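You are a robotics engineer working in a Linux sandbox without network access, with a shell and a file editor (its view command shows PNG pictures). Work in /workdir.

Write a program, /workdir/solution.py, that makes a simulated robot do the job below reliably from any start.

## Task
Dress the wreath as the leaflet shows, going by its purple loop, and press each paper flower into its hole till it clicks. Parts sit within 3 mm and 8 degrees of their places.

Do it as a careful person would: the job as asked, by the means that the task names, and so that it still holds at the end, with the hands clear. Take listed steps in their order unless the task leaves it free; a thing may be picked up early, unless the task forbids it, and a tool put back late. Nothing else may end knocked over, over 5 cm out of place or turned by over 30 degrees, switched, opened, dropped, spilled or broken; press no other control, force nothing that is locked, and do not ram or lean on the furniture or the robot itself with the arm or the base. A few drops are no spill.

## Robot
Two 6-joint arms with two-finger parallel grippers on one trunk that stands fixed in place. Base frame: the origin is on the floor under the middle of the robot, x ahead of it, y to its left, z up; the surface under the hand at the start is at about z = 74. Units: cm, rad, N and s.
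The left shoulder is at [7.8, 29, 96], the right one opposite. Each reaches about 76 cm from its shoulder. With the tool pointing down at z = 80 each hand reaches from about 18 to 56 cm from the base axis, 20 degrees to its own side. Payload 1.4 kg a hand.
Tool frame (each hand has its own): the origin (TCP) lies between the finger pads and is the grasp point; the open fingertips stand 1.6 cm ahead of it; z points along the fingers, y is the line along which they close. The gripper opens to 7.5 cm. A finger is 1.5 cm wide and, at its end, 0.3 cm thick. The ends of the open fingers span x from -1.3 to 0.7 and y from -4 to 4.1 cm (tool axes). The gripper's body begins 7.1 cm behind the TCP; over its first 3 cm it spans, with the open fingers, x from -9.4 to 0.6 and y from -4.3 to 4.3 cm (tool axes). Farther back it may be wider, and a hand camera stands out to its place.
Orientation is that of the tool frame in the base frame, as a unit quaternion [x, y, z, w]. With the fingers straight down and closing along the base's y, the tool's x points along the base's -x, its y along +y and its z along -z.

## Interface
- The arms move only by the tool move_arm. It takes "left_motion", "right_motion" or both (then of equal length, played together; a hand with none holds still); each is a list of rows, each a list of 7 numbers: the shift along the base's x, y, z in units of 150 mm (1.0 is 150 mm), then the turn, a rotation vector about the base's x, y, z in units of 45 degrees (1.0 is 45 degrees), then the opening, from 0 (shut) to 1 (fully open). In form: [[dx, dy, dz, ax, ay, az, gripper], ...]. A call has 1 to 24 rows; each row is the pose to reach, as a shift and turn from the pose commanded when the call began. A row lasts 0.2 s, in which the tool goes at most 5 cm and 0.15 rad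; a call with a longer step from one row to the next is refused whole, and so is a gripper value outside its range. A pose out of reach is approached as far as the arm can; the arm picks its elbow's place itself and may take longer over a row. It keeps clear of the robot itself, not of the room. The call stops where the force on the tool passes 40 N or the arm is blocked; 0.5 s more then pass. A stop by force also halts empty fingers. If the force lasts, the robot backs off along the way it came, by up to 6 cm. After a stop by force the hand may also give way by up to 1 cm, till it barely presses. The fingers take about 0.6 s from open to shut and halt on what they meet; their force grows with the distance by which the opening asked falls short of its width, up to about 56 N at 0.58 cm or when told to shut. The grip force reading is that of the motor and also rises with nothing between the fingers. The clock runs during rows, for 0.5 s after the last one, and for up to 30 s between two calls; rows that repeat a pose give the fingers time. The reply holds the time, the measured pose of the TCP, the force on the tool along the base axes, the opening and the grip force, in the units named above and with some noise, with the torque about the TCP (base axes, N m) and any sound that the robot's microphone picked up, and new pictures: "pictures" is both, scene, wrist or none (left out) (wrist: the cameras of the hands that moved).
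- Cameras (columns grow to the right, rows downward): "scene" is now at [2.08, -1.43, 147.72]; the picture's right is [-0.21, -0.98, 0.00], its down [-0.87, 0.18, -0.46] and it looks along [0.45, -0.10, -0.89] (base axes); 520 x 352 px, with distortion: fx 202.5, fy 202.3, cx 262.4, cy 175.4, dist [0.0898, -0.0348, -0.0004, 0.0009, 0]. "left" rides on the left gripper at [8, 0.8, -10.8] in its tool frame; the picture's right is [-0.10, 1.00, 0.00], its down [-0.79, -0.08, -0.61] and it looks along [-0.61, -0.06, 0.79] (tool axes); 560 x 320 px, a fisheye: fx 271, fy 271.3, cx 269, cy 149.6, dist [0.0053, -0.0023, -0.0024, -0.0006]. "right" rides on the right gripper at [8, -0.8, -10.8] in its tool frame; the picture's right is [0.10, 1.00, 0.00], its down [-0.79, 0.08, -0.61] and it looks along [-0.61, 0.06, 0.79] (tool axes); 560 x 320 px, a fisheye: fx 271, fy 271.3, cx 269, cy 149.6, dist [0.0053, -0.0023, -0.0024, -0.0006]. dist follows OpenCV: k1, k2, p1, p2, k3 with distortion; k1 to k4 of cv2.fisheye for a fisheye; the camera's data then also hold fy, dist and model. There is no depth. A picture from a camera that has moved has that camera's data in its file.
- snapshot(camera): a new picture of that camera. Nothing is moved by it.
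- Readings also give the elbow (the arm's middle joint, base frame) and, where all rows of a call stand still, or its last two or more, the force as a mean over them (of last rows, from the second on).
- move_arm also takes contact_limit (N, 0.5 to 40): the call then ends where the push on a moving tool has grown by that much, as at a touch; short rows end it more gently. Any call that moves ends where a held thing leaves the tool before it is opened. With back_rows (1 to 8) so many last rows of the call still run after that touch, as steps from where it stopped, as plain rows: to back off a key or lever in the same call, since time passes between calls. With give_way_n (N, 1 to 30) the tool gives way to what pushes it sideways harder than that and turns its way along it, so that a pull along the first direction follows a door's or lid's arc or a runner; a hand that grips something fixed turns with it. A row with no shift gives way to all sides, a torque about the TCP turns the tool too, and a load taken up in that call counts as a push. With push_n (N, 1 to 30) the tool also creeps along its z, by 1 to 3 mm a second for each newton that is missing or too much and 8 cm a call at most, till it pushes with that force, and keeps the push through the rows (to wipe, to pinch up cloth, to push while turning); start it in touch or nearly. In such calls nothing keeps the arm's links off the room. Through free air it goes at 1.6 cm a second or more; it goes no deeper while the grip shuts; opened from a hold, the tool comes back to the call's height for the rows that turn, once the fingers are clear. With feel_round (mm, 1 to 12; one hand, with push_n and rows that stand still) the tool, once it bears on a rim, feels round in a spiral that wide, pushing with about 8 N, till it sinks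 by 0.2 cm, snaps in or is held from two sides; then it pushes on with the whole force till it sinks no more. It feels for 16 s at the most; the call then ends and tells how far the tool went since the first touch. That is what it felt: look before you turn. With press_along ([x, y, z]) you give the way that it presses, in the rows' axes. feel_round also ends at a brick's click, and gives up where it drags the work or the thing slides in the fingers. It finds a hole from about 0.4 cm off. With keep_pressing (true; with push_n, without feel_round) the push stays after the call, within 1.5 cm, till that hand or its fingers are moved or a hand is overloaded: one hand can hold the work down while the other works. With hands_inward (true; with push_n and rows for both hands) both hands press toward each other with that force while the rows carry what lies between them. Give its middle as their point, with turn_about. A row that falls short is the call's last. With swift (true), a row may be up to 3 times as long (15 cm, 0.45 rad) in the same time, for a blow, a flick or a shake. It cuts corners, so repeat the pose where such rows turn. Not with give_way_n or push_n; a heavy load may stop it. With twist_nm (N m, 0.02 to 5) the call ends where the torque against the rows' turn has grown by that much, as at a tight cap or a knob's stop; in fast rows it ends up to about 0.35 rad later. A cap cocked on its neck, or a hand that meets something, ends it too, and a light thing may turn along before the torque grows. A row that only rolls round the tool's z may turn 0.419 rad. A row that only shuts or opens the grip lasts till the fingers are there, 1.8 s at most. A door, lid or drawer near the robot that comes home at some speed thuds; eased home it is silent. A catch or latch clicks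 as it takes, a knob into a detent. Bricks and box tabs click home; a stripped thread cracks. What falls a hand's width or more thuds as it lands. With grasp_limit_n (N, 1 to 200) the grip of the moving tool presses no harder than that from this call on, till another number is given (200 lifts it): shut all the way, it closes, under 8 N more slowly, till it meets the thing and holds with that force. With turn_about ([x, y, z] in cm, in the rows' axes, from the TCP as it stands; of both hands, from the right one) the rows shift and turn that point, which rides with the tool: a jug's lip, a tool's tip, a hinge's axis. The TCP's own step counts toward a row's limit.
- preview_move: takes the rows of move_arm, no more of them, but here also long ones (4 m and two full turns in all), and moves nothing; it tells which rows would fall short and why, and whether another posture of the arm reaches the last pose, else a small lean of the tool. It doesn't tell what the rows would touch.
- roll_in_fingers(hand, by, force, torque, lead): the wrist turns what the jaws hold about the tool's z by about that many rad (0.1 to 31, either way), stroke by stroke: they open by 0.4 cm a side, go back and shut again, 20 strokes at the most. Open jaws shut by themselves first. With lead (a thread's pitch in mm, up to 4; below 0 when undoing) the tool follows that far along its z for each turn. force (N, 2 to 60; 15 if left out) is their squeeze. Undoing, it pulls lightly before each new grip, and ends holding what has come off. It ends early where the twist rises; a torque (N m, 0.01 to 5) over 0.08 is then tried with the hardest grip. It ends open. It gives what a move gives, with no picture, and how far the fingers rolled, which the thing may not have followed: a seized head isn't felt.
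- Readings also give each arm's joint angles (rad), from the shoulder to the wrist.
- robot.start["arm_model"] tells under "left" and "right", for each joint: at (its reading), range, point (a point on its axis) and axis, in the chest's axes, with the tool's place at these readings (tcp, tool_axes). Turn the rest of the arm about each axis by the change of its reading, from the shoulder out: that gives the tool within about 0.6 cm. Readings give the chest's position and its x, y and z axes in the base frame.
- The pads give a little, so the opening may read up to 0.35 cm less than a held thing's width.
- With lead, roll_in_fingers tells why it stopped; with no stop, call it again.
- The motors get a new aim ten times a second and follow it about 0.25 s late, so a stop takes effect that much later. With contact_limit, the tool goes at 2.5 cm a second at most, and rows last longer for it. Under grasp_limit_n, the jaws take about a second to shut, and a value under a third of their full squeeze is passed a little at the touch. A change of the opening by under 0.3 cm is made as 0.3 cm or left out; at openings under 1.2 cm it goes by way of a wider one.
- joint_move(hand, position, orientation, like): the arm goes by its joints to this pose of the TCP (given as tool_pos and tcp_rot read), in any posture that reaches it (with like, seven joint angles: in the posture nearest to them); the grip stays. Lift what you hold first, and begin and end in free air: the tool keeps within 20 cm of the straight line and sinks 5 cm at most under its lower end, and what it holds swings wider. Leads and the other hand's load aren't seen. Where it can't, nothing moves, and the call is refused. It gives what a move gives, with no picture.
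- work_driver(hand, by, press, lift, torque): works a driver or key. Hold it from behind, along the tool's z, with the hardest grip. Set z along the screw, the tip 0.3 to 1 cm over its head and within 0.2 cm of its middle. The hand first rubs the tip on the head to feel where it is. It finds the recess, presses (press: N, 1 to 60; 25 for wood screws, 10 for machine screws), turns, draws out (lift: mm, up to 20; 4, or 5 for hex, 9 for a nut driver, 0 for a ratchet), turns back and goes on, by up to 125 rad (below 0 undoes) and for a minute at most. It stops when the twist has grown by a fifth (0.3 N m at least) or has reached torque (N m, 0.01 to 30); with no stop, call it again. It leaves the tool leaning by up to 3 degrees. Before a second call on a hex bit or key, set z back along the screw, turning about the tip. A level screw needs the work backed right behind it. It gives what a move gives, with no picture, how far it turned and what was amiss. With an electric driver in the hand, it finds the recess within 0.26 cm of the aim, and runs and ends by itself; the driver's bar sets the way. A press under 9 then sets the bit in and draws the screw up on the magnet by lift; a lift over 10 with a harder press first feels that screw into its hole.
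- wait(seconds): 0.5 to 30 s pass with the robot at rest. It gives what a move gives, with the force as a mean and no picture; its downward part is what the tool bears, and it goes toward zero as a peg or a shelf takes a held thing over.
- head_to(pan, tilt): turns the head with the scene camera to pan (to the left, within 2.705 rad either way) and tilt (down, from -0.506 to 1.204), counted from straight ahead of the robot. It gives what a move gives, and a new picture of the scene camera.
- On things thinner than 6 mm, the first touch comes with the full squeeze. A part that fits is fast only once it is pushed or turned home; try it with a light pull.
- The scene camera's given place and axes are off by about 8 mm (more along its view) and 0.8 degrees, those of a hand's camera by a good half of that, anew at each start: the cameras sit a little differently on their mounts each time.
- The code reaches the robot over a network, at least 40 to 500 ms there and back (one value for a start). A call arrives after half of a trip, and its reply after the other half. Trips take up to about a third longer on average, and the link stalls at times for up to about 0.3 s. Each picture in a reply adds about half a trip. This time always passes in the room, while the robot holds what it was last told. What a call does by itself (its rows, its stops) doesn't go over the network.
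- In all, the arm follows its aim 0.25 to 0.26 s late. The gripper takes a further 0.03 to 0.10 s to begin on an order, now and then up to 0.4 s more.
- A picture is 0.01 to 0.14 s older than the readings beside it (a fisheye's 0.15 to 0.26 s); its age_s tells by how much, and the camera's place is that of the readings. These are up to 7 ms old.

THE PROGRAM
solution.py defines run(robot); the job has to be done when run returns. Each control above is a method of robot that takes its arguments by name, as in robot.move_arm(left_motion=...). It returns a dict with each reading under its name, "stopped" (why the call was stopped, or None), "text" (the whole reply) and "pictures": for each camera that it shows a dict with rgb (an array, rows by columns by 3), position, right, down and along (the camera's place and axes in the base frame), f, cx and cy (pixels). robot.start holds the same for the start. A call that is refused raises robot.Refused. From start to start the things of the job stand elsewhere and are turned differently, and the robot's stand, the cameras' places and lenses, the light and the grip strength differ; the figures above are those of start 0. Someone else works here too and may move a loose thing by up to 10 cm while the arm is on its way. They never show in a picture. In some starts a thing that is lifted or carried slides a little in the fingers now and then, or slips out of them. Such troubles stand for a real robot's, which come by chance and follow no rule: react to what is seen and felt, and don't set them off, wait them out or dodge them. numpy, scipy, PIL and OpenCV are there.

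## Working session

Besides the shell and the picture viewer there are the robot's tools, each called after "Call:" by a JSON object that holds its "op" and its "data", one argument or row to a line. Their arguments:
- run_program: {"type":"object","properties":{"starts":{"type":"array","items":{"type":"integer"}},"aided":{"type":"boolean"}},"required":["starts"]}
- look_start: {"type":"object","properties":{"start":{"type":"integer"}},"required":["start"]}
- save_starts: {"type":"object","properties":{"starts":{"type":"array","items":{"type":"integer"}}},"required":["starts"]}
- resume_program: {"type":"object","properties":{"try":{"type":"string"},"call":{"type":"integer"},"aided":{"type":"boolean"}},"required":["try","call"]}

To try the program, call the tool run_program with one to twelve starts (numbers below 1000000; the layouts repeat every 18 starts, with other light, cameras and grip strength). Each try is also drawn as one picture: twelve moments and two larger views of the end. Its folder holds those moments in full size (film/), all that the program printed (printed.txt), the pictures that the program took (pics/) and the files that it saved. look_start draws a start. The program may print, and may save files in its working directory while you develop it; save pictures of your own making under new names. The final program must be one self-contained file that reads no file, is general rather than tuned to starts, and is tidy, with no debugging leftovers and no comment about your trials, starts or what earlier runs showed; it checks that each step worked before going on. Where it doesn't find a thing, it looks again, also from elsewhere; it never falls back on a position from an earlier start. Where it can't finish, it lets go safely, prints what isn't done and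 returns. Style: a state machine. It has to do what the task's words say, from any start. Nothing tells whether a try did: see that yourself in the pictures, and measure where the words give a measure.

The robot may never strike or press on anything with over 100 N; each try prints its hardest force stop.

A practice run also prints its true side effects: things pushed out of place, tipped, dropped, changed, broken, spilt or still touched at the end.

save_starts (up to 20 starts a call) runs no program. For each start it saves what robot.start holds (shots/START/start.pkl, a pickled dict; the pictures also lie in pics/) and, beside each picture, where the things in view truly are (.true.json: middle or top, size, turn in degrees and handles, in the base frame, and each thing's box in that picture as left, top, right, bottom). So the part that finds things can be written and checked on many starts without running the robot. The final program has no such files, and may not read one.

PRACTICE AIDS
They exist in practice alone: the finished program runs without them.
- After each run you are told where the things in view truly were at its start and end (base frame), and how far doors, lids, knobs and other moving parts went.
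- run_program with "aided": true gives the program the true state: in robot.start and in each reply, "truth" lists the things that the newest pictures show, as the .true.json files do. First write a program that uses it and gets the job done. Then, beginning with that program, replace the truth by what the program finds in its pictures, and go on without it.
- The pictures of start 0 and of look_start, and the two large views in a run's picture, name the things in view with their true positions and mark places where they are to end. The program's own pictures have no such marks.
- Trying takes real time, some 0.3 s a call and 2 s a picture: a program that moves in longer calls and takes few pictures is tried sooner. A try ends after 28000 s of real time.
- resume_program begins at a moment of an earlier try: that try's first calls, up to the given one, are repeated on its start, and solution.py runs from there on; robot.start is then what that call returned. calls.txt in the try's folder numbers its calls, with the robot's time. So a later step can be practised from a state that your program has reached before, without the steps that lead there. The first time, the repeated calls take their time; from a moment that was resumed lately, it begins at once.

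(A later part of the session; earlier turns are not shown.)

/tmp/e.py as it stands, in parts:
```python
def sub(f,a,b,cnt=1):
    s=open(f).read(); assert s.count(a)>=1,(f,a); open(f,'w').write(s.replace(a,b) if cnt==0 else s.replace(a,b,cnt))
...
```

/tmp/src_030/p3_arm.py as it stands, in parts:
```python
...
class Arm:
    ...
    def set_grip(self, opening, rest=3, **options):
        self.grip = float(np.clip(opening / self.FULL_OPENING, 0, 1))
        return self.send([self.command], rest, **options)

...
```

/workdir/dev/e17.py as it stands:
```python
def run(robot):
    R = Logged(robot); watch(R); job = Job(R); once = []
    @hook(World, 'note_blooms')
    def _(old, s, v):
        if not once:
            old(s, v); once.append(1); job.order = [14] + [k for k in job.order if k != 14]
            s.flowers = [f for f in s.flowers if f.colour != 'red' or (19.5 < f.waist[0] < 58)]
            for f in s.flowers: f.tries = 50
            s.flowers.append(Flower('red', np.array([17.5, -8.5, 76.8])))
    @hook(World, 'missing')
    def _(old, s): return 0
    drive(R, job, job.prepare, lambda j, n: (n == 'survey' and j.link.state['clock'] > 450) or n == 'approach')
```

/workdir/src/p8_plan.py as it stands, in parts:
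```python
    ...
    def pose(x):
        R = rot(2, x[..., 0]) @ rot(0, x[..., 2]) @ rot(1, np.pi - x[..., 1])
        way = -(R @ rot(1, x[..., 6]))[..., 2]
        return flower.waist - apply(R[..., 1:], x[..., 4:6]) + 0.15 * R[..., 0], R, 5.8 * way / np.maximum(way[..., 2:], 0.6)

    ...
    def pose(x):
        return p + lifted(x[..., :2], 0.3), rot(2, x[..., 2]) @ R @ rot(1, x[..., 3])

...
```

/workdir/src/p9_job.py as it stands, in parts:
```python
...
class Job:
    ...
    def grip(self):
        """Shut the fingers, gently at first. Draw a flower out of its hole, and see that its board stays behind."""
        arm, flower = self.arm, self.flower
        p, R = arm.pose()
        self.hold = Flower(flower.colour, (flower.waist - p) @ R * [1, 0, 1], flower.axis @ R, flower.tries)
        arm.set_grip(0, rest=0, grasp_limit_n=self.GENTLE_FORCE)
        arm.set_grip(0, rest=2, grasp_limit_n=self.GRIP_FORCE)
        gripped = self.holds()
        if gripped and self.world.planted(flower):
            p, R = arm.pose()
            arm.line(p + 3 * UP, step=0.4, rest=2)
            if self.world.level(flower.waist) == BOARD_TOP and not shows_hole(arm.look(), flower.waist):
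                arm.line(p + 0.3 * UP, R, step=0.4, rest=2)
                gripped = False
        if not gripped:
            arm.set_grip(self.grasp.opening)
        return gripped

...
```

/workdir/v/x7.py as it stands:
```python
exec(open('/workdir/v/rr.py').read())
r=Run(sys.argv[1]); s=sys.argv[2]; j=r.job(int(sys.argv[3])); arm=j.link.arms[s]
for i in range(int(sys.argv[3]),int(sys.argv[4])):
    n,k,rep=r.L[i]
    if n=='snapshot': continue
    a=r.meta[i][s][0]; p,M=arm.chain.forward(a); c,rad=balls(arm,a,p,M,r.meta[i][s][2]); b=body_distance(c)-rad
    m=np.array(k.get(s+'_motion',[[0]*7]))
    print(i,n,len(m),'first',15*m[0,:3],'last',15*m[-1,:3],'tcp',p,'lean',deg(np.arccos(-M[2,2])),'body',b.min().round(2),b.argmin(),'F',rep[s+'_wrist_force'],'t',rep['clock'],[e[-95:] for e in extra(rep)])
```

```bash
cd /workdir; cat src/p3_arm.py; cat src/p5_flowers.py | head -70
```

```text
# ---------------------------------------------------------------- arms

class Arm:
    """One arm: calibrated kinematics, and motions that allow for the joints' friction."""

    SAG = np.radians([0, 0.04, 0.25, 0.4, 0, 0])  # per N m
    PLAY = np.radians([0.12, 0.03, 0, 0, 0.1, 0.09])
    # Spread of what calibration finds: joint zeros, camera shift, camera turn, elbow sag, shift of the whole arm.
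    SPREAD = np.r_[0.01, 0.007, 0.012, 0.05, 0.04, 0.04, [0.5] * 3, [0.01] * 3, 0.0012, [2.0] * 3]
    STIFFNESS = np.array([80, 80, 80, 10, 10, 10.0])  # N m per rad
    FULL_OPENING = 7.5

    def __init__(self, link, side):
        self.link, self.side = link, side
        self.chain = Chain(link.state, side)
        self.sense = 1 if side == "left" else -1
        self.errors = np.zeros(len(self.SPREAD))
        self.heading = np.zeros(6)  # the way in which each joint last moved
        self.landing = np.array([0, 0, 0, 0.017, 0.013, 0])  # how far short of their command the wrist joints stop
        self.failures = []  # angles at which something went wrong
        self.angles = self.command = self.chain.angles(self.reading("joint angles"))
        self.grip = min(1.0, self.opening / self.FULL_OPENING)
        p, R = self.chain.forward(self.angles)
        view = View(link.state["pictures"][side])
        self.mount = R.T @ (view.position - p), Rotation.from_matrix(R.T @ view.axes).as_matrix()

    def reading(self, name):
        return self.link.state[f"{self.side}_{name}"]

    @property
    def opening(self):
        return self.reading("opening")

    def update(self):
        angles = self.chain.angles(self.reading("joint angles"))
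        self.heading += np.clip((angles - self.angles) / 0.003, -2, 2) * (np.abs(angles - self.angles) > 0.0015)
        self.heading, self.angles = np.clip(self.heading, -1, 1), angles

    # True poses from read angles, and back.

    def _deviation(self, a, heading, errors):
        sag = self.SAG + np.array([0, 0, errors[12], 0, 0, 0])
        return errors[:6] + sag * (self.chain.load(a) - [0, 8, 5, 0, 0, 0]) - self.PLAY * heading

    def pose(self, a=None, heading=0.0, errors=None):
        if a is None:
            a, heading = self.angles, self.heading
        errors = self.errors if errors is None else errors
        p, R = self.chain.forward(a + self._deviation(a, heading, errors))
        return p + errors[13:], R

    def solve(self, p, R):
        a = self.chain.inverse(p - self.errors[13:], R)
        return a - self._deviation(a, 0.0, self.errors)

    def camera_mount(self, errors=None):
        errors = self.errors if errors is None else errors
        return self.mount[0] + errors[6:9], turn(errors[9:12]) @ self.mount[1]

    def camera(self, a, heading=0.0, errors=None):
        p, R = self.pose(a, heading, errors)
        place, axes = self.camera_mount(errors)
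        return p + R @ place, R @ axes

    # Motions.

    def _lead(self, a, way):
        """How far the command has to be ahead of joints that move this way."""
        load = self.chain.load(a)[1]
        friction = np.array([0.006, 0.005 + 0.0022 * abs(load), 0.017, 0.015, 0.014, 0.012])
        return friction * way - [0, 0.0007 * load - 0.003, 0.004, 0, 0, 0]

    def send(self, commands, rest=0, **options):
        """Play commanded joint angles as rows. False where the robot cut the motion short."""
        rows = [self.command]
        for a in commands:
            a = np.clip(a, self.chain.limits[:, 0] + 0.01, self.chain.limits[:, 1] - 0.01)
            p, R = self.chain.forward(np.linspace(rows[-1], a, 9))
            size = max(norm(np.diff(p, axis=0)).max() / 4.6,
                       Rotation.from_matrix(R[1:] @ R[:-1].transpose(0, 2, 1)).magnitude().max() / 0.14)
            rows.extend(np.linspace(rows[-1], a, max(1, int(np.ceil(8 * size))) + 1)[1:])
        rows = np.array(rows[1:] + rows[-1:] * rest)
        for part in np.array_split(rows, -(-len(rows) // 24)):
            p0, R0 = self.chain.forward(self.command)
            p, R = self.chain.forward(part)
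            motion = np.c_[(p - p0) / 15, Rotation.from_matrix(R @ R0.T).as_rotvec() / (np.pi / 4),
                           np.full(len(p), self.grip)]
            reply = self.link.call("move_arm", **{f"{self.side}_motion": motion.tolist()}, **options)
            self.command = part[-1]
            if reply["stopped"] or "out of reach" in reply["text"]:
                if "robot's body" in reply["text"]:
                    self.back_off()
                self.resume()
                return False
        return True

    def back_off(self):
        """Step away from the robot's own body, where it may refuse every other way."""
        rows = [[ahead, 0, ahead / 3, 0, 0, 0, self.grip] for ahead in (0.06, 0.12, 0.18)]
        self.link.call("move_arm", **{f"{self.side}_motion": rows})

    def resume(self):
        """Give the robot an absolute pose, so that the commanded one is known again."""
        p, R = self.chain.forward(self.angles)
        self.command = self.angles
        self.link.call("joint_move", hand=self.side, position=p.tolist(),
                       orientation=Rotation.from_matrix(R).as_quat().tolist(), like=self.reading("joint angles"))

    def follow(self, path, rest=0, **options):
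        """Lead the joints through these angles, one row each."""
        path = np.vstack([self.angles, path])
        way, commands = np.zeros(6), []
        for i in range(1, len(path)):
            ahead = path[min(i + 2, len(path) - 1)] - path[max(0, min(i - 1, len(path) - 4))]
            way = np.where(np.abs(ahead) > 0.001, np.sign(ahead), way)
            if i == 1:
                commands.append(path[0] + self._lead(path[0], way))
            commands.append(path[i] + self._lead(path[i], way))
        return self.send(commands, rest, **options)

    def go(self, a, via=(), rest=0):
        """Through joint space, at full speed but for the last bit."""
        last = a - (via[-1] if len(via) else self.angles)
        return self.follow([*via, a - last * min(0.3, 0.03 / max(np.abs(last).max(), 1e-6)), a], rest)

    def line(self, p, R=None, step=1.0, rest=0, **options):
        """Move the tool along a straight line, by this much a row."""
        p0, R0 = self.pose(self.angles)
        R = R0 if R is None else R
        swing = Rotation.from_matrix(R @ R0.T).as_rotvec()
        t = np.linspace(0, 1, 2 + int(max(norm(p - p0), 20 * norm(swing)) / step))[1:, None]
        path = self.solve(p0 + t * (p - p0), turn(t * swing) @ R0)
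        return self.chain.room(path).min() > -0.05 and self.follow(path, rest, **options)

    def jacobian(self, point, a=None):
        """How a point of the tool moves with each joint, in cm per rad."""
        a = self.angles if a is None else a
        p, R = self.pose(a[..., None, :] + 1e-4 * np.eye(7, 6))
        moved = p + R @ point
        return np.swapaxes(moved[..., :6, :] - moved[..., 6:, :], -1, -2) / 1e-4

    def land(self, change, tolerance, tries=7):
        """Turn the two wrist joints exactly. They stick, so each try backs off and comes in anew."""
        goal = self.angles + change - self.PLAY * (self.heading - 1)
        bias = self.landing
        for _ in range(tries):
            off = np.abs(goal - self.angles) > tolerance
            off[[0, 1, 2, 5]] = False
            if not off.any():
                break
            rest = self.angles + self._lead(self.angles, 0)
            aim = np.where(off, goal + bias, rest)
            self.send([aim - 0.05 * off, aim - 0.05 * off, aim - 0.02 * off, aim - 0.008 * off, aim], rest=1)
            bias += 0.4 * off * np.clip(goal - self.angles, -0.008, 0.008)
        return goal - self.angles

    def dip(self, angle, rest=0):
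        """Turn the shoulder alone."""
        way = np.sign(angle) * np.eye(6)[1]
        return self.send(self.angles + self._lead(self.angles, way) + np.outer(np.linspace(0, abs(angle), 5), way), rest)

    def pressing(self, a, point, force):
        """The command at which a point of the tool, which cannot move, pushes down with this force."""
        return a - force * self.jacobian(point, a)[..., 2, :] / 100 / self.STIFFNESS

    def press(self, point, forces, rest=0):
        return self.send([self.pressing(self.angles, point, force) for force in forces], rest)

    def set_grip(self, opening, rest=3, **options):
        self.grip = float(np.clip(opening / self.FULL_OPENING, 0, 1))
        return self.send([self.command], rest, **options)

    def look(self):
        return View(self.link.call("snapshot", camera=self.side)["pictures"][self.side], self)


class Link:
    """The robot's controls, with its latest readings and what it has heard."""

    def __init__(self, robot):
        self.robot, self.state = robot, robot.start
        self.clicks = 0
        self.arms = {side: Arm(self, side) for side in SIDES}

    def call(self, control, **arguments):
        try:
            reply = getattr(self.robot, control)(**arguments)
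        except self.robot.Refused as refusal:
            return {"stopped": "refused", "text": str(refusal)}
        self.clicks += bool(re.search(r"heard:.*(snap|click)", reply["text"]))
        if "clock" in reply:
            self.state = reply
            for arm in self.arms.values():
                arm.update()
        return reply


# ---------------------------------------------------------------- flowers

def direction(tilt, azimuth):
    return np.stack([np.sin(tilt) * np.cos(azimuth), np.sin(tilt) * np.sin(azimuth), np.cos(tilt)], -1)


def lathe(profile, tip, axis, count=16):
    """Points on the circles of a profile, for one pose or an array of them."""
    side = unit(np.cross(axis, [0.8, 0.6, 0.1]))[..., None, :]
    height, angle = grid(np.arange(len(profile)), np.arange(count) * 2 * np.pi / count)
    spokes = np.cos(angle)[:, None] * side + np.sin(angle)[:, None] * np.cross(axis[..., None, :], side)
    return tip[..., None, :] + profile[height, :1] * axis[..., None, :] + profile[height, 1:] * spokes


class Glimpse:
    """The part of a view that shows one flower."""

    SPOTS = np.stack(grid(*[np.linspace(-3.2, 3.2, 33)] * 2), -1)  # cm, across the line of sight
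    NORMALS = rot(2, np.arange(32) * np.pi / 16)[:, :2, 0].T

    def __init__(self, view, colour, guess, doubt=0.1, reaches=(3.2, 2.8, 2.6, 2.6, 2.6)):
        self.kind, self.eye = KINDS[colour], view.position
        self.doubt = doubt  # how far off the camera's pose may be
        self.range = norm(guess - self.eye)
        tint = view.tints[colour] * view.clear
        for reach in reaches:
            self.ray = unit(guess - self.eye)
            self.across = np.linalg.svd(self.ray[None])[2][1:]
            pixels = view.project(guess + self.SPOTS @ self.across)
            bloom = sample(tint, pixels) ** 3 * (norm(self.SPOTS) < reach)
            guess = guess + bloom @ self.SPOTS @ self.across / (bloom.sum() + 0.1)
        self.clear = sample(view.clear, pixels)
        self.seen = np.array([sample(view.tints[name], pixels) for name in (colour, "calyx")]) * self.clear
        self.good = 30 < bloom.sum() < 500 and self.clear[norm(self.SPOTS) < 2].mean() > 0.6

    def cover(self, points, swell=0.0):
        """The silhouette of the points' convex hull, widened by the swell."""
        flat = self.range * ((points - self.eye) @ self.across.T) / ((points - self.eye) @ self.ray)[..., None]
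        outside = (self.SPOTS @ self.NORMALS - (flat @ self.NORMALS).max(-2, keepdims=True)).max(-1)
        return 0.5 - 0.5 * np.tanh((outside - swell) / 0.2)

    def draw(self, waist, axis, swell=0.0):
        """Where bloom and calyx would show, for flowers in these poses."""
        tip = waist - self.kind.waist * axis
        bloom, calyx = self.cover(lathe(self.kind.bloom, tip, axis), swell), self.cover(lathe(CALYX_PROFILE, tip, axis))
        below = 0.5 + 0.5 * np.tanh(axis @ self.ray / 0.1)[..., None]
        return np.stack([bloom * (1 - calyx * below), calyx * (1 - bloom * (1 - below))], -2) * self.clear


def fit_flower(glimpses, guess, oddness):
    """The waist and axis that explain the glimpses best, allowing for how odd a pose is.

    Also gives how far the last glimpse is off, and how much of the drawing shows in the worst one."""
    across = np.vstack([g.across for g in glimpses])
    sights = np.concatenate([g.across @ g.eye for g in glimpses])
    waist = np.linalg.solve(across.T @ across + 0.003 * np.eye(3), sights @ across + 0.003 * guess)
    slips = sights - across @ waist  # each view may be a little off
    seen, doubts = np.array([g.seen for g in glimpses]), np.repeat([g.doubt for g in glimpses], 2)

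    def draw(waist, axis, swell, slips):
        return np.stack([g.draw(waist + slip @ g.across, axis, swell) for g, slip in zip(glimpses, slips.reshape(-1, 2))], -3)

    def misses(x):
        return np.r_[(draw(x[:3], unit(x[3:6]), x[6], x[7:]) - seen).ravel(),
                     (x[:3] - guess) / 3, 10 * (norm(x[3:6]) - 1), x[6] / 0.3, x[7:] / doubts]

    count = np.arange(150)
    axes = direction(np.arccos(1 - count / 74.5), 2.4 * count)
```

```bash
cd /workdir; rm -rf /tmp/src_032; cp -r src /tmp/src_032; python3 - <<'E'
exec(open('/tmp/e.py').read())
sub('/workdir/src/p9_job.py','''        arm.set_grip(0, rest=0, grasp_limit_n=self.GENTLE_FORCE)
        start, _ = arm.pose()
''','''        arm.set_grip(0, rest=0, grasp_limit_n=self.GENTLE_FORCE)
        arm.set_grip(arm.opening - 0.2, rest=0)  # fingers that went on shutting would flick a slipping flower away
        start, _ = arm.pose()
''')
E
dev/mk.sh dev/e17.py; python3 v/x7.py 032_start283 left 0 0 2>&1 | head -3; grep -E 'TAKE|DRAG|!!|locate True 2' runs/032_start283/notes.txt | cut -c1-260
```

```text
69:    locate True 2 red [17.6 -8.9 76. ] t63 az84 tries 0.25 centre [ 17.5 -10.1  75.4] truth rose  [17.9, -9.5, 75.2] t63
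69: TAKE clock 134.6 left red [17.6 -8.9 76. ] t63 az84 tries 0.25 hole 14 cpu 22
72:    locate True 2 red [17.6 -9.  76. ] t63 az84 tries 0.25 centre [ 17.5 -10.1  75.4] truth rose  [17.9, -9.5, 75.2] t63
75:    locate True 2 red [17.6 -9.  76. ] t63 az84 tries 0.25 centre [ 17.5 -10.1  75.4] truth rose  [17.9, -9.5, 75.2] t63
75: DRAG clock 153.6 left red [17.6 -9.  76. ] t63 az84 tries 0.25 hole 14 cpu 26
77:    !! move_arm stopped in row 4 (left hand): the held thing left the tool; the commanded pose is now the measured one ['heard: thud']
```

Call:
{"op": "run_program", "data": {
  "starts": [283,157,16933,337,355,373,391,409,427,445,463,481],
  "aided": true
}}

```text
start 283: the program ran to its end; ended at 197 s after 90 calls; force stops 0; side effects: wreath red0 on the floor; picture: runs/033_start283/film.png
truly, at the start (base frame, cm): leafy wreath ring middle [39.7, 7.2, 75.2], turned -90.0 degrees; peony head middle [44.6, 45.0, 76.5], turned 179.0 degrees; rose head middle [43.5, -34.8, 75.2], turned -105.0 degrees; chrysanthemum head middle [20.1, -18.1, 76.2], turned 67.0 degrees; hydrangea head middle [44.8, 34.8, 77.4], turned -99.0 degrees; rose head middle [17.9, -9.5, 75.2], turned -91.0 degrees; rose head middle [53.2, 35.6, 75.2], turned -166.0 degrees; peony head middle [30.4, -33.0, 76.5], turned 76.0 degrees; chrysanthemum head middle [24.8, 18.9, 76.1], turned 121.0 degrees; rose head middle [35.1, 45.7, 75.2], turned 159.0 degrees; hydrangea head middle [48.1, -25.7, 77.4], turned -90.0 degrees; rose head middle [32.0, -14.7, 76.2], turned 132.0 degrees; chrysanthemum head middle [37.5, 35.9, 77.0], turned -99.0 degrees; peony head middle [55.0, -15.8, 76.5], turned 40.0 degrees; rose head middle [22.0, 44.7, 75.2], turned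 -75.0 degrees; chrysanthemum head middle [62.6, 42.0, 76.2], turned 126.0 degrees
truly, at the end (base frame, cm): leafy wreath ring middle [39.7, 7.2, 75.2], turned -90.0 degrees; peony head middle [44.6, 45.0, 76.5], turned 179.0 degrees; rose head middle [43.5, -34.8, 75.2], turned -105.0 degrees; chrysanthemum head middle [20.1, -18.1, 76.2], turned 67.0 degrees; hydrangea head middle [44.8, 34.8, 77.4], turned -99.0 degrees; rose head middle [53.2, 35.6, 75.2], turned -166.0 degrees; peony head middle [30.4, -33.0, 76.5], turned 76.0 degrees; chrysanthemum head middle [24.8, 18.9, 76.1], turned 121.0 degrees; rose head middle [35.1, 45.7, 75.2], turned 159.0 degrees; hydrangea head middle [48.1, -25.7, 77.4], turned -90.0 degrees; rose head middle [32.0, -14.7, 76.2], turned 132.0 degrees; chrysanthemum head middle [37.5, 35.9, 77.0], turned -99.0 degrees; peony head middle [55.0, -15.8, 76.5], turned 40.0 degrees; rose head middle [22.0, 44.7, 75.2], turned -75.0 degrees; chrysanthemum head middle [62.6, 42.0, 76.2], turned 126.0 degrees; flower block middle [33.2, 32.8, 75.1], turned -99.0 degrees
Not done: holes [1, 2, 3, 4, 5, 6, 7, 8, 9, 10, 11, 12, 13, 14, 15], counted clockwise from the loop.

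start 157: the program ran to its end; ended at 188 s after 89 calls; force stops 0; side effects: none; picture: runs/033_start157/film.png
truly, at the start (base frame, cm): leafy wreath ring middle [39.7, 7.2, 75.2], turned -90.0 degrees; peony head middle [44.6, 45.0, 76.5], turned 179.0 degrees; rose head middle [43.5, -34.8, 75.2], turned -105.0 degrees; chrysanthemum head middle [20.1, -18.1, 76.2], turned 67.0 degrees; hydrangea head middle [44.8, 34.8, 77.4], turned -99.0 degrees; rose head middle [17.9, -9.5, 75.2], turned -91.0 degrees; rose head middle [53.2, 35.6, 75.2], turned -166.0 degrees; peony head middle [30.4, -33.0, 76.5], turned 76.0 degrees; chrysanthemum head middle [24.8, 18.9, 76.1], turned 121.0 degrees; rose head middle [35.1, 45.7, 75.2], turned 159.0 degrees; hydrangea head middle [48.1, -25.7, 77.4], turned -90.0 degrees; rose head middle [32.0, -14.7, 76.2], turned 132.0 degrees; chrysanthemum head middle [37.5, 35.9, 77.0], turned -99.0 degrees; peony head middle [55.0, -15.8, 76.5], turned 40.0 degrees; rose head middle [22.0, 44.7, 75.2], turned -75.0 degrees; chrysanthemum head middle [62.6, 42.0, 76.2], turned 126.0 degrees
truly, at the end (base frame, cm): leafy wreath ring middle [39.7, 7.2, 75.2], turned -90.0 degrees; peony head middle [44.6, 45.0, 76.5], turned 179.0 degrees; rose head middle [43.5, -34.8, 75.2], turned -105.0 degrees; chrysanthemum head middle [20.1, -18.1, 76.2], turned 67.0 degrees; hydrangea head middle [44.8, 34.8, 77.4], turned -99.0 degrees; rose head middle [17.3, -8.8, 75.2], turned -123.0 degrees; rose head middle [53.2, 35.6, 75.2], turned -166.0 degrees; peony head middle [30.4, -33.0, 76.5], turned 76.0 degrees; chrysanthemum head middle [24.8, 18.9, 76.1], turned 121.0 degrees; rose head middle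 [35.1, 45.7, 75.2], turned 159.0 degrees; hydrangea head middle [48.1, -25.7, 77.4], turned -90.0 degrees; rose head middle [32.0, -14.7, 76.2], turned 132.0 degrees; chrysanthemum head middle [37.5, 35.9, 77.0], turned -99.0 degrees; peony head middle [55.0, -15.8, 76.5], turned 40.0 degrees; rose head middle [22.0, 44.7, 75.2], turned -75.0 degrees; chrysanthemum head middle [62.6, 42.0, 76.2], turned 126.0 degrees
Not done: holes [1, 2, 3, 4, 5, 6, 7, 8, 9, 10, 11, 12, 13, 14, 15], counted clockwise from the loop.

start 16933: the program ran to its end; ended at 249 s after 111 calls; force stops 0; side effects: none; picture: runs/033_start16933/film.png
truly, at the start (base frame, cm): leafy wreath ring middle [39.7, 7.2, 75.2], turned -90.0 degrees; peony head middle [44.6, 45.0, 76.5], turned 179.0 degrees; rose head middle [43.5, -34.8, 75.2], turned -105.0 degrees; chrysanthemum head middle [20.1, -18.1, 76.2], turned 67.0 degrees; hydrangea head middle [44.8, 34.8, 77.4], turned -99.0 degrees; rose head middle [17.9, -9.5, 75.2], turned -91.0 degrees; rose head middle [53.2, 35.6, 75.2], turned -166.0 degrees; peony head middle [30.4, -33.0, 76.5], turned 76.0 degrees; chrysanthemum head middle [24.8, 18.9, 76.1], turned 121.0 degrees; rose head middle [35.1, 45.7, 75.2], turned 159.0 degrees; hydrangea head middle [48.1, -25.7, 77.4], turned -90.0 degrees; rose head middle [32.0, -14.7, 76.2], turned 132.0 degrees; chrysanthemum head middle [37.5, 35.9, 77.0], turned -99.0 degrees; peony head middle [55.0, -15.8, 76.5], turned 40.0 degrees; rose head middle [22.0, 44.7, 75.2], turned -75.0 degrees; chrysanthemum head middle [62.6, 42.0, 76.2], turned 126.0 degrees
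truly, at the end (base frame, cm): leafy wreath ring middle [39.7, 7.2, 75.2], turned -90.0 degrees; peony head middle [44.6, 45.0, 76.5], turned 179.0 degrees; rose head middle [43.5, -34.8, 75.2], turned -105.0 degrees; chrysanthemum head middle [20.1, -18.1, 76.2], turned 67.0 degrees; hydrangea head middle [44.8, 34.8, 77.4], turned -99.0 degrees; rose head middle [31.5, 30.8, 77.4], turned -162.0 degrees; rose head middle [53.2, 35.6, 75.2], turned -166.0 degrees; peony head middle [30.4, -33.0, 76.5], turned 76.0 degrees; chrysanthemum head middle [24.8, 18.9, 76.1], turned 121.0 degrees; rose head middle [35.1, 45.7, 75.2], turned 159.0 degrees; hydrangea head middle [48.1, -25.7, 77.4], turned -90.0 degrees; rose head middle [32.0, -14.7, 76.2], turned 132.0 degrees; chrysanthemum head middle [37.5, 35.9, 77.0], turned -99.0 degrees; peony head middle [55.0, -15.8, 76.5], turned 40.0 degrees; rose head middle [22.0, 44.7, 75.2], turned -75.0 degrees; chrysanthemum head middle [62.6, 42.0, 76.2], turned 126.0 degrees
Not done: holes [1, 2, 3, 4, 5, 6, 7, 8, 9, 10, 11, 12, 13, 14, 15], counted clockwise from the loop.

start 337: the program ran to its end; ended at 334 s after 141 calls; force stops 0; side effects: none; picture: runs/033_start337/film.png
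truly, at the start (base frame, cm): leafy wreath ring middle [39.7, 7.2, 75.2], turned -90.0 degrees; peony head middle [44.6, 45.0, 76.5], turned 179.0 degrees; rose head middle [43.5, -34.8, 75.2], turned -105.0 degrees; chrysanthemum head middle [20.1, -18.1, 76.2], turned 67.0 degrees; hydrangea head middle [44.8, 34.8, 77.4], turned -99.0 degrees; rose head middle [17.9, -9.5, 75.2], turned -91.0 degrees; rose head middle [53.2, 35.6, 75.2], turned -166.0 degrees; peony head middle [30.4, -33.0, 76.5], turned 76.0 degrees; chrysanthemum head middle [24.8, 18.9, 76.1], turned 121.0 degrees; rose head middle [35.1, 45.7, 75.2], turned 159.0 degrees; hydrangea head middle [48.1, -25.7, 77.4], turned -90.0 degrees; rose head middle [32.0, -14.7, 76.2], turned 132.0 degrees; chrysanthemum head middle [37.5, 35.9, 77.0], turned -99.0 degrees; peony head middle [55.0, -15.8, 76.5], turned 40.0 degrees; rose head middle [22.0, 44.7, 75.2], turned -75.0 degrees; chrysanthemum head middle [62.6, 42.0, 76.2], turned 126.0 degrees
truly, at the end (base frame, cm): leafy wreath ring middle [39.7, 7.2, 75.2], turned -90.0 degrees; peony head middle [44.6, 45.0, 76.5], turned 179.0 degrees; rose head middle [43.5, -34.8, 75.2], turned -105.0 degrees; chrysanthemum head middle [20.1, -18.1, 76.2], turned 67.0 degrees; hydrangea head middle [44.8, 34.8, 77.4], turned -99.0 degrees; rose head middle [32.0, -24.7, 77.4], turned -55.0 degrees; rose head middle [53.2, 35.6, 75.2], turned -166.0 degrees; peony head middle [30.4, -33.0, 76.5], turned 76.0 degrees; chrysanthemum head middle [24.8, 18.9, 76.1], turned 121.0 degrees; rose head middle [35.1, 45.7, 75.2], turned 159.0 degrees; hydrangea head middle [48.1, -25.7, 77.4], turned -90.0 degrees; rose head middle [32.0, -14.7, 76.2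], turned 132.0 degrees; chrysanthemum head middle [37.5, 35.9, 77.0], turned -99.0 degrees; peony head middle [55.0, -15.8, 76.5], turned 40.0 degrees; rose head middle [22.0, 44.7, 75.2], turned -75.0 degrees; chrysanthemum head middle [62.6, 42.0, 76.2], turned 126.0 degrees
Not done: holes [1, 2, 3, 4, 5, 6, 7, 8, 9, 10, 11, 12, 13, 14, 15], counted clockwise from the loop.

start 355: the program ran to its end; ended at 377 s after 153 calls; force stops 0; side effects: none; picture: runs/033_start355/film.png
truly, at the start (base frame, cm): leafy wreath ring middle [39.7, 7.2, 75.2], turned -90.0 degrees; peony head middle [44.6, 45.0, 76.5], turned 179.0 degrees; rose head middle [43.5, -34.8, 75.2], turned -105.0 degrees; chrysanthemum head middle [20.1, -18.1, 76.2], turned 67.0 degrees; hydrangea head middle [44.8, 34.8, 77.4], turned -99.0 degrees; rose head middle [17.9, -9.5, 75.2], turned -91.0 degrees; rose head middle [53.2, 35.6, 75.2], turned -166.0 degrees; peony head middle [30.4, -33.0, 76.5], turned 76.0 degrees; chrysanthemum head middle [24.8, 18.9, 76.1], turned 121.0 degrees; rose head middle [35.1, 45.7, 75.2], turned 159.0 degrees; hydrangea head middle [48.1, -25.7, 77.4], turned -90.0 degrees; rose head middle [32.0, -14.7, 76.2], turned 132.0 degrees; chrysanthemum head middle [37.5, 35.9, 77.0], turned -99.0 degrees; peony head middle [55.0, -15.8, 76.5], turned 40.0 degrees; rose head middle [22.0, 44.7, 75.2], turned -75.0 degrees; chrysanthemum head middle [62.6, 42.0, 76.2], turned 126.0 degrees
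truly, at the end (base frame, cm): leafy wreath ring middle [39.7, 7.2, 75.2], turned -90.0 degrees; peony head middle [44.6, 45.0, 76.5], turned 179.0 degrees; rose head middle [43.5, -34.8, 75.2], turned -105.0 degrees; chrysanthemum head middle [20.1, -18.1, 76.2], turned 67.0 degrees; hydrangea head middle [44.8, 34.8, 77.4], turned -99.0 degrees; rose head middle [31.3, 31.6, 77.4], turned -140.0 degrees; rose head middle [53.2, 35.6, 75.2], turned -166.0 degrees; peony head middle [30.4, -33.0, 76.5], turned 76.0 degrees; chrysanthemum head middle [24.8, 18.9, 76.1], turned 121.0 degrees; rose head middle [35.1, 45.7, 75.2], turned 159.0 degrees; hydrangea head middle [48.1, -25.7, 77.4], turned -90.0 degrees; rose head middle [32.0, -14.7, 76.2], turned 132.0 degrees; chrysanthemum head middle [37.5, 35.9, 77.0], turned -99.0 degrees; peony head middle [55.0, -15.8, 76.5], turned 40.0 degrees; rose head middle [22.0, 44.7, 75.2], turned -75.0 degrees; chrysanthemum head middle [62.6, 42.0, 76.2], turned 126.0 degrees
Not done: holes [1, 2, 3, 4, 5, 6, 7, 8, 9, 10, 11, 12, 13, 14, 15], counted clockwise from the loop.

start 373: the program ran to its end; ended at 288 s after 131 calls; force stops 0; side effects: none; picture: runs/033_start373/film.png
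truly, at the start (base frame, cm): leafy wreath ring middle [39.7, 7.2, 75.2], turned -90.0 degrees; peony head middle [44.6, 45.0, 76.5], turned 179.0 degrees; rose head middle [43.5, -34.8, 75.2], turned -105.0 degrees; chrysanthemum head middle [20.1, -18.1, 76.2], turned 67.0 degrees; hydrangea head middle [44.8, 34.8, 77.4], turned -99.0 degrees; rose head middle [17.9, -9.5, 75.2], turned -91.0 degrees; rose head middle [53.2, 35.6, 75.2], turned -166.0 degrees; peony head middle [30.4, -33.0, 76.5], turned 76.0 degrees; chrysanthemum head middle [24.8, 18.9, 76.1], turned 121.0 degrees; rose head middle [35.1, 45.7, 75.2], turned 159.0 degrees; hydrangea head middle [48.1, -25.7, 77.4], turned -90.0 degrees; rose head middle [32.0, -14.7, 76.2], turned 132.0 degrees; chrysanthemum head middle [37.5, 35.9, 77.0], turned -99.0 degrees; peony head middle [55.0, -15.8, 76.5], turned 40.0 degrees; rose head middle [22.0, 44.7, 75.2], turned -75.0 degrees; chrysanthemum head middle [62.6, 42.0, 76.2], turned 126.0 degrees
truly, at the end (base frame, cm): leafy wreath ring middle [39.7, 7.2, 75.2], turned -90.0 degrees; peony head middle [44.6, 45.0, 76.5], turned 179.0 degrees; rose head middle [43.5, -34.8, 75.2], turned -105.0 degrees; chrysanthemum head middle [20.1, -18.1, 76.2], turned 67.0 degrees; hydrangea head middle [44.8, 34.8, 77.4], turned -99.0 degrees; rose head middle [41.0, 29.8, 77.4], turned 164.0 degrees; rose head middle [53.2, 35.6, 75.2], turned -166.0 degrees; peony head middle [30.4, -33.0, 76.5], turned 76.0 degrees; chrysanthemum head middle [24.8, 18.9, 76.1], turned 121.0 degrees; rose head middle [35.1, 45.7, 75.2], turned 159.0 degrees; hydrangea head middle [48.1, -25.7, 77.4], turned -90.0 degrees; rose head middle [32.0, -14.7, 76.2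], turned 132.0 degrees; chrysanthemum head middle [37.5, 35.9, 77.0], turned -99.0 degrees; peony head middle [55.0, -15.8, 76.5], turned 40.0 degrees; rose head middle [22.0, 44.7, 75.2], turned -75.0 degrees; chrysanthemum head middle [62.6, 42.0, 76.2], turned 126.0 degrees
Not done: holes [1, 2, 3, 4, 5, 6, 7, 8, 9, 10, 11, 12, 13, 14, 15], counted clockwise from the loop.

start 391: the program ran to its end; ended at 330 s after 131 calls; force stops 0; side effects: none; picture: runs/033_start391/film.png
truly, at the start (base frame, cm): leafy wreath ring middle [39.7, 7.2, 75.2], turned -90.0 degrees; peony head middle [44.6, 45.0, 76.5], turned 179.0 degrees; rose head middle [43.5, -34.8, 75.2], turned -105.0 degrees; chrysanthemum head middle [20.1, -18.1, 76.2], turned 67.0 degrees; hydrangea head middle [44.8, 34.8, 77.4], turned -99.0 degrees; rose head middle [17.9, -9.5, 75.2], turned -91.0 degrees; rose head middle [53.2, 35.6, 75.2], turned -166.0 degrees; peony head middle [30.4, -33.0, 76.5], turned 76.0 degrees; chrysanthemum head middle [24.8, 18.9, 76.1], turned 121.0 degrees; rose head middle [35.1, 45.7, 75.2], turned 159.0 degrees; hydrangea head middle [48.1, -25.7, 77.4], turned -90.0 degrees; rose head middle [32.0, -14.7, 76.2], turned 132.0 degrees; chrysanthemum head middle [37.5, 35.9, 77.0], turned -99.0 degrees; peony head middle [55.0, -15.8, 76.5], turned 40.0 degrees; rose head middle [22.0, 44.7, 75.2], turned -75.0 degrees; chrysanthemum head middle [62.6, 42.0, 76.2], turned 126.0 degrees
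truly, at the end (base frame, cm): leafy wreath ring middle [39.7, 7.2, 75.2], turned -90.0 degrees; peony head middle [44.6, 45.0, 76.5], turned 179.0 degrees; rose head middle [43.5, -34.8, 75.2], turned -105.0 degrees; chrysanthemum head middle [20.1, -18.1, 76.2], turned 67.0 degrees; hydrangea head middle [44.8, 34.8, 77.4], turned -99.0 degrees; rose head middle [28.4, 38.2, 77.4], turned 96.0 degrees; rose head middle [53.2, 35.6, 75.2], turned -166.0 degrees; peony head middle [30.4, -33.0, 76.5], turned 76.0 degrees; chrysanthemum head middle [24.8, 18.9, 76.1], turned 121.0 degrees; rose head middle [35.1, 45.7, 75.2], turned 159.0 degrees; hydrangea head middle [48.1, -25.7, 77.4], turned -90.0 degrees; rose head middle [32.0, -14.7, 76.2], turned 132.0 degrees; chrysanthemum head middle [37.5, 35.9, 77.0], turned -99.0 degrees; peony head middle [55.0, -15.8, 76.5], turned 40.0 degrees; rose head middle [22.0, 44.7, 75.2], turned -75.0 degrees; chrysanthemum head middle [62.6, 42.0, 76.2], turned 126.0 degrees
Not done: holes [1, 2, 3, 4, 5, 6, 7, 8, 9, 10, 11, 12, 13, 14, 15], counted clockwise from the loop.

start 409: the program ran to its end; ended at 246 s after 118 calls; force stops 0; side effects: none; picture: runs/033_start409/film.png
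truly, at the start (base frame, cm): leafy wreath ring middle [39.7, 7.2, 75.2], turned -90.0 degrees; peony head middle [44.6, 45.0, 76.5], turned 179.0 degrees; rose head middle [43.5, -34.8, 75.2], turned -105.0 degrees; chrysanthemum head middle [20.1, -18.1, 76.2], turned 67.0 degrees; hydrangea head middle [44.8, 34.8, 77.4], turned -99.0 degrees; rose head middle [17.9, -9.5, 75.2], turned -91.0 degrees; rose head middle [53.2, 35.6, 75.2], turned -166.0 degrees; peony head middle [30.4, -33.0, 76.5], turned 76.0 degrees; chrysanthemum head middle [24.8, 18.9, 76.1], turned 121.0 degrees; rose head middle [35.1, 45.7, 75.2], turned 159.0 degrees; hydrangea head middle [48.1, -25.7, 77.4], turned -90.0 degrees; rose head middle [32.0, -14.7, 76.2], turned 132.0 degrees; chrysanthemum head middle [37.5, 35.9, 77.0], turned -99.0 degrees; peony head middle [55.0, -15.8, 76.5], turned 40.0 degrees; rose head middle [22.0, 44.7, 75.2], turned -75.0 degrees; chrysanthemum head middle [62.6, 42.0, 76.2], turned 126.0 degrees
truly, at the end (base frame, cm): leafy wreath ring middle [39.7, 7.2, 75.2], turned -90.0 degrees; peony head middle [44.6, 45.0, 76.5], turned 179.0 degrees; rose head middle [43.5, -34.8, 75.2], turned -105.0 degrees; chrysanthemum head middle [20.1, -18.1, 76.2], turned 67.0 degrees; hydrangea head middle [44.8, 34.8, 77.4], turned -99.0 degrees; rose head middle [33.0, 51.1, 75.2], turned 21.0 degrees; rose head middle [53.2, 35.6, 75.2], turned -166.0 degrees; peony head middle [30.4, -33.0, 76.5], turned 76.0 degrees; chrysanthemum head middle [24.8, 18.9, 76.1], turned 121.0 degrees; rose head middle [35.1, 45.7, 75.2], turned 159.0 degrees; hydrangea head middle [48.1, -25.7, 77.4], turned -90.0 degrees; rose head middle [32.0, -14.7, 76.2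], turned 132.0 degrees; chrysanthemum head middle [37.5, 35.9, 77.0], turned -99.0 degrees; peony head middle [55.0, -15.8, 76.5], turned 40.0 degrees; rose head middle [22.0, 44.7, 75.2], turned -75.0 degrees; chrysanthemum head middle [62.6, 42.0, 76.2], turned 126.0 degrees
Not done: holes [1, 2, 3, 4, 5, 6, 7, 8, 9, 10, 11, 12, 13, 14, 15], counted clockwise from the loop.

start 427: the program ran to its end; ended at 269 s after 109 calls; force stops 0; side effects: none; picture: runs/033_start427/film.png
truly, at the start (base frame, cm): leafy wreath ring middle [39.7, 7.2, 75.2], turned -90.0 degrees; peony head middle [44.6, 45.0, 76.5], turned 179.0 degrees; rose head middle [43.5, -34.8, 75.2], turned -105.0 degrees; chrysanthemum head middle [20.1, -18.1, 76.2], turned 67.0 degrees; hydrangea head middle [44.8, 34.8, 77.4], turned -99.0 degrees; rose head middle [17.9, -9.5, 75.2], turned -91.0 degrees; rose head middle [53.2, 35.6, 75.2], turned -166.0 degrees; peony head middle [30.4, -33.0, 76.5], turned 76.0 degrees; chrysanthemum head middle [24.8, 18.9, 76.1], turned 121.0 degrees; rose head middle [35.1, 45.7, 75.2], turned 159.0 degrees; hydrangea head middle [48.1, -25.7, 77.4], turned -90.0 degrees; rose head middle [32.0, -14.7, 76.2], turned 132.0 degrees; chrysanthemum head middle [37.5, 35.9, 77.0], turned -99.0 degrees; peony head middle [55.0, -15.8, 76.5], turned 40.0 degrees; rose head middle [22.0, 44.7, 75.2], turned -75.0 degrees; chrysanthemum head middle [62.6, 42.0, 76.2], turned 126.0 degrees
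truly, at the end (base frame, cm): leafy wreath ring middle [39.7, 7.2, 75.2], turned -90.0 degrees; peony head middle [44.6, 45.0, 76.5], turned 179.0 degrees; rose head middle [43.5, -34.8, 75.2], turned -105.0 degrees; chrysanthemum head middle [20.1, -18.1, 76.2], turned 67.0 degrees; hydrangea head middle [44.8, 34.8, 77.4], turned -99.0 degrees; rose head middle [29.7, 34.5, 77.4], turned -157.0 degrees; rose head middle [53.2, 35.6, 75.2], turned -166.0 degrees; peony head middle [30.4, -33.0, 76.5], turned 76.0 degrees; chrysanthemum head middle [24.8, 18.9, 76.1], turned 121.0 degrees; rose head middle [35.1, 45.7, 75.2], turned 159.0 degrees; hydrangea head middle [48.1, -25.7, 77.4], turned -90.0 degrees; rose head middle [32.0, -14.7, 76.2], turned 132.0 degrees; chrysanthemum head middle [37.5, 35.9, 77.0], turned -99.0 degrees; peony head middle [55.0, -15.8, 76.5], turned 40.0 degrees; rose head middle [22.0, 44.7, 75.2], turned -75.0 degrees; chrysanthemum head middle [62.6, 42.0, 76.2], turned 126.0 degrees
Not done: holes [1, 2, 3, 4, 5, 6, 7, 8, 9, 10, 11, 12, 13, 14, 15], counted clockwise from the loop.

start 445: the program ran to its end; ended at 176 s after 90 calls; force stops 0; side effects: wreath red0 on the floor; picture: runs/033_start445/film.png
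truly, at the start (base frame, cm): leafy wreath ring middle [39.7, 7.2, 75.2], turned -90.0 degrees; peony head middle [44.6, 45.0, 76.5], turned 179.0 degrees; rose head middle [43.5, -34.8, 75.2], turned -105.0 degrees; chrysanthemum head middle [20.1, -18.1, 76.2], turned 67.0 degrees; hydrangea head middle [44.8, 34.8, 77.4], turned -99.0 degrees; rose head middle [17.9, -9.5, 75.2], turned -91.0 degrees; rose head middle [53.2, 35.6, 75.2], turned -166.0 degrees; peony head middle [30.4, -33.0, 76.5], turned 76.0 degrees; chrysanthemum head middle [24.8, 18.9, 76.1], turned 121.0 degrees; rose head middle [35.1, 45.7, 75.2], turned 159.0 degrees; hydrangea head middle [48.1, -25.7, 77.4], turned -90.0 degrees; rose head middle [32.0, -14.7, 76.2], turned 132.0 degrees; chrysanthemum head middle [37.5, 35.9, 77.0], turned -99.0 degrees; peony head middle [55.0, -15.8, 76.5], turned 40.0 degrees; rose head middle [22.0, 44.7, 75.2], turned -75.0 degrees; chrysanthemum head middle [62.6, 42.0, 76.2], turned 126.0 degrees
truly, at the end (base frame, cm): leafy wreath ring middle [39.7, 7.2, 75.2], turned -90.0 degrees; peony head middle [44.6, 45.0, 76.5], turned 179.0 degrees; rose head middle [43.5, -34.8, 75.2], turned -105.0 degrees; chrysanthemum head middle [20.1, -18.1, 76.2], turned 67.0 degrees; hydrangea head middle [44.8, 34.8, 77.4], turned -99.0 degrees; rose head middle [23.1, -61.0, 1.2], turned -138.0 degrees; rose head middle [53.2, 35.6, 75.2], turned -166.0 degrees; peony head middle [30.4, -33.0, 76.5], turned 76.0 degrees; chrysanthemum head middle [24.8, 18.9, 76.1], turned 121.0 degrees; rose head middle [35.1, 45.7, 75.2], turned 159.0 degrees; hydrangea head middle [48.1, -25.7, 77.4], turned -90.0 degrees; rose head middle [32.0, -14.7, 76.2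], turned 132.0 degrees; chrysanthemum head middle [37.5, 35.9, 77.0], turned -99.0 degrees; peony head middle [55.0, -15.8, 76.5], turned 40.0 degrees; rose head middle [22.0, 44.7, 75.2], turned -75.0 degrees; chrysanthemum head middle [62.6, 42.0, 76.2], turned 126.0 degrees
Not done: holes [1, 2, 3, 4, 5, 6, 7, 8, 9, 10, 11, 12, 13, 14, 15], counted clockwise from the loop.

start 463: the program ran to its end; ended at 268 s after 119 calls; force stops 0; side effects: none; picture: runs/033_start463/film.png
truly, at the start (base frame, cm): leafy wreath ring middle [39.7, 7.2, 75.2], turned -90.0 degrees; peony head middle [44.6, 45.0, 76.5], turned 179.0 degrees; rose head middle [43.5, -34.8, 75.2], turned -105.0 degrees; chrysanthemum head middle [20.1, -18.1, 76.2], turned 67.0 degrees; hydrangea head middle [44.8, 34.8, 77.4], turned -99.0 degrees; rose head middle [17.9, -9.5, 75.2], turned -91.0 degrees; rose head middle [53.2, 35.6, 75.2], turned -166.0 degrees; peony head middle [30.4, -33.0, 76.5], turned 76.0 degrees; chrysanthemum head middle [24.8, 18.9, 76.1], turned 121.0 degrees; rose head middle [35.1, 45.7, 75.2], turned 159.0 degrees; hydrangea head middle [48.1, -25.7, 77.4], turned -90.0 degrees; rose head middle [32.0, -14.7, 76.2], turned 132.0 degrees; chrysanthemum head middle [37.5, 35.9, 77.0], turned -99.0 degrees; peony head middle [55.0, -15.8, 76.5], turned 40.0 degrees; rose head middle [22.0, 44.7, 75.2], turned -75.0 degrees; chrysanthemum head middle [62.6, 42.0, 76.2], turned 126.0 degrees
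truly, at the end (base frame, cm): leafy wreath ring middle [39.7, 7.2, 75.2], turned -90.0 degrees; peony head middle [44.6, 45.0, 76.5], turned 179.0 degrees; rose head middle [43.5, -34.8, 75.2], turned -105.0 degrees; chrysanthemum head middle [20.1, -18.1, 76.2], turned 67.0 degrees; hydrangea head middle [44.8, 34.8, 77.4], turned -99.0 degrees; rose head middle [31.5, -22.5, 77.4], turned -100.0 degrees; rose head middle [53.2, 35.6, 75.2], turned -166.0 degrees; peony head middle [30.4, -33.0, 76.5], turned 76.0 degrees; chrysanthemum head middle [24.8, 18.9, 76.1], turned 121.0 degrees; rose head middle [35.1, 45.7, 75.2], turned 159.0 degrees; hydrangea head middle [48.1, -25.7, 77.4], turned -90.0 degrees; rose head middle [32.0, -14.7, 76.2], turned 132.0 degrees; chrysanthemum head middle [37.5, 35.9, 77.0], turned -99.0 degrees; peony head middle [55.0, -15.8, 76.5], turned 40.0 degrees; rose head middle [22.0, 44.7, 75.2], turned -75.0 degrees; chrysanthemum head middle [62.6, 42.0, 76.2], turned 126.0 degrees
Not done: holes [1, 2, 3, 4, 5, 6, 7, 8, 9, 10, 11, 12, 13, 14, 15], counted clockwise from the loop.

start 481: the program ran to its end; ended at 193 s after 89 calls; force stops 0; side effects: none; picture: runs/033_start481/film.png
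truly, at the start (base frame, cm): leafy wreath ring middle [39.7, 7.2, 75.2], turned -90.0 degrees; peony head middle [44.6, 45.0, 76.5], turned 179.0 degrees; rose head middle [43.5, -34.8, 75.2], turned -105.0 degrees; chrysanthemum head middle [20.1, -18.1, 76.2], turned 67.0 degrees; hydrangea head middle [44.8, 34.8, 77.4], turned -99.0 degrees; rose head middle [17.9, -9.5, 75.2], turned -91.0 degrees; rose head middle [53.2, 35.6, 75.2], turned -166.0 degrees; peony head middle [30.4, -33.0, 76.5], turned 76.0 degrees; chrysanthemum head middle [24.8, 18.9, 76.1], turned 121.0 degrees; rose head middle [35.1, 45.7, 75.2], turned 159.0 degrees; hydrangea head middle [48.1, -25.7, 77.4], turned -90.0 degrees; rose head middle [32.0, -14.7, 76.2], turned 132.0 degrees; chrysanthemum head middle [37.5, 35.9, 77.0], turned -99.0 degrees; peony head middle [55.0, -15.8, 76.5], turned 40.0 degrees; rose head middle [22.0, 44.7, 75.2], turned -75.0 degrees; chrysanthemum head middle [62.6, 42.0, 76.2], turned 126.0 degrees
truly, at the end (base frame, cm): leafy wreath ring middle [39.7, 7.2, 75.2], turned -90.0 degrees; peony head middle [44.6, 45.0, 76.5], turned 179.0 degrees; rose head middle [43.5, -34.8, 75.2], turned -105.0 degrees; chrysanthemum head middle [20.1, -18.1, 76.2], turned 67.0 degrees; hydrangea head middle [44.8, 34.8, 77.4], turned -99.0 degrees; rose head middle [17.3, -8.8, 75.2], turned -114.0 degrees; rose head middle [53.2, 35.6, 75.2], turned -166.0 degrees; peony head middle [30.4, -33.0, 76.5], turned 76.0 degrees; chrysanthemum head middle [24.8, 18.9, 76.1], turned 121.0 degrees; rose head middle [35.1, 45.7, 75.2], turned 159.0 degrees; hydrangea head middle [48.1, -25.7, 77.4], turned -90.0 degrees; rose head middle [32.0, -14.7, 76.2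], turned 132.0 degrees; chrysanthemum head middle [37.5, 35.9, 77.0], turned -99.0 degrees; peony head middle [55.0, -15.8, 76.5], turned 40.0 degrees; rose head middle [22.0, 44.7, 75.2], turned -75.0 degrees; chrysanthemum head middle [62.6, 42.0, 76.2], turned 126.0 degrees
Not done: holes [1, 2, 3, 4, 5, 6, 7, 8, 9, 10, 11, 12, 13, 14, 15], counted clockwise from the loop.
```

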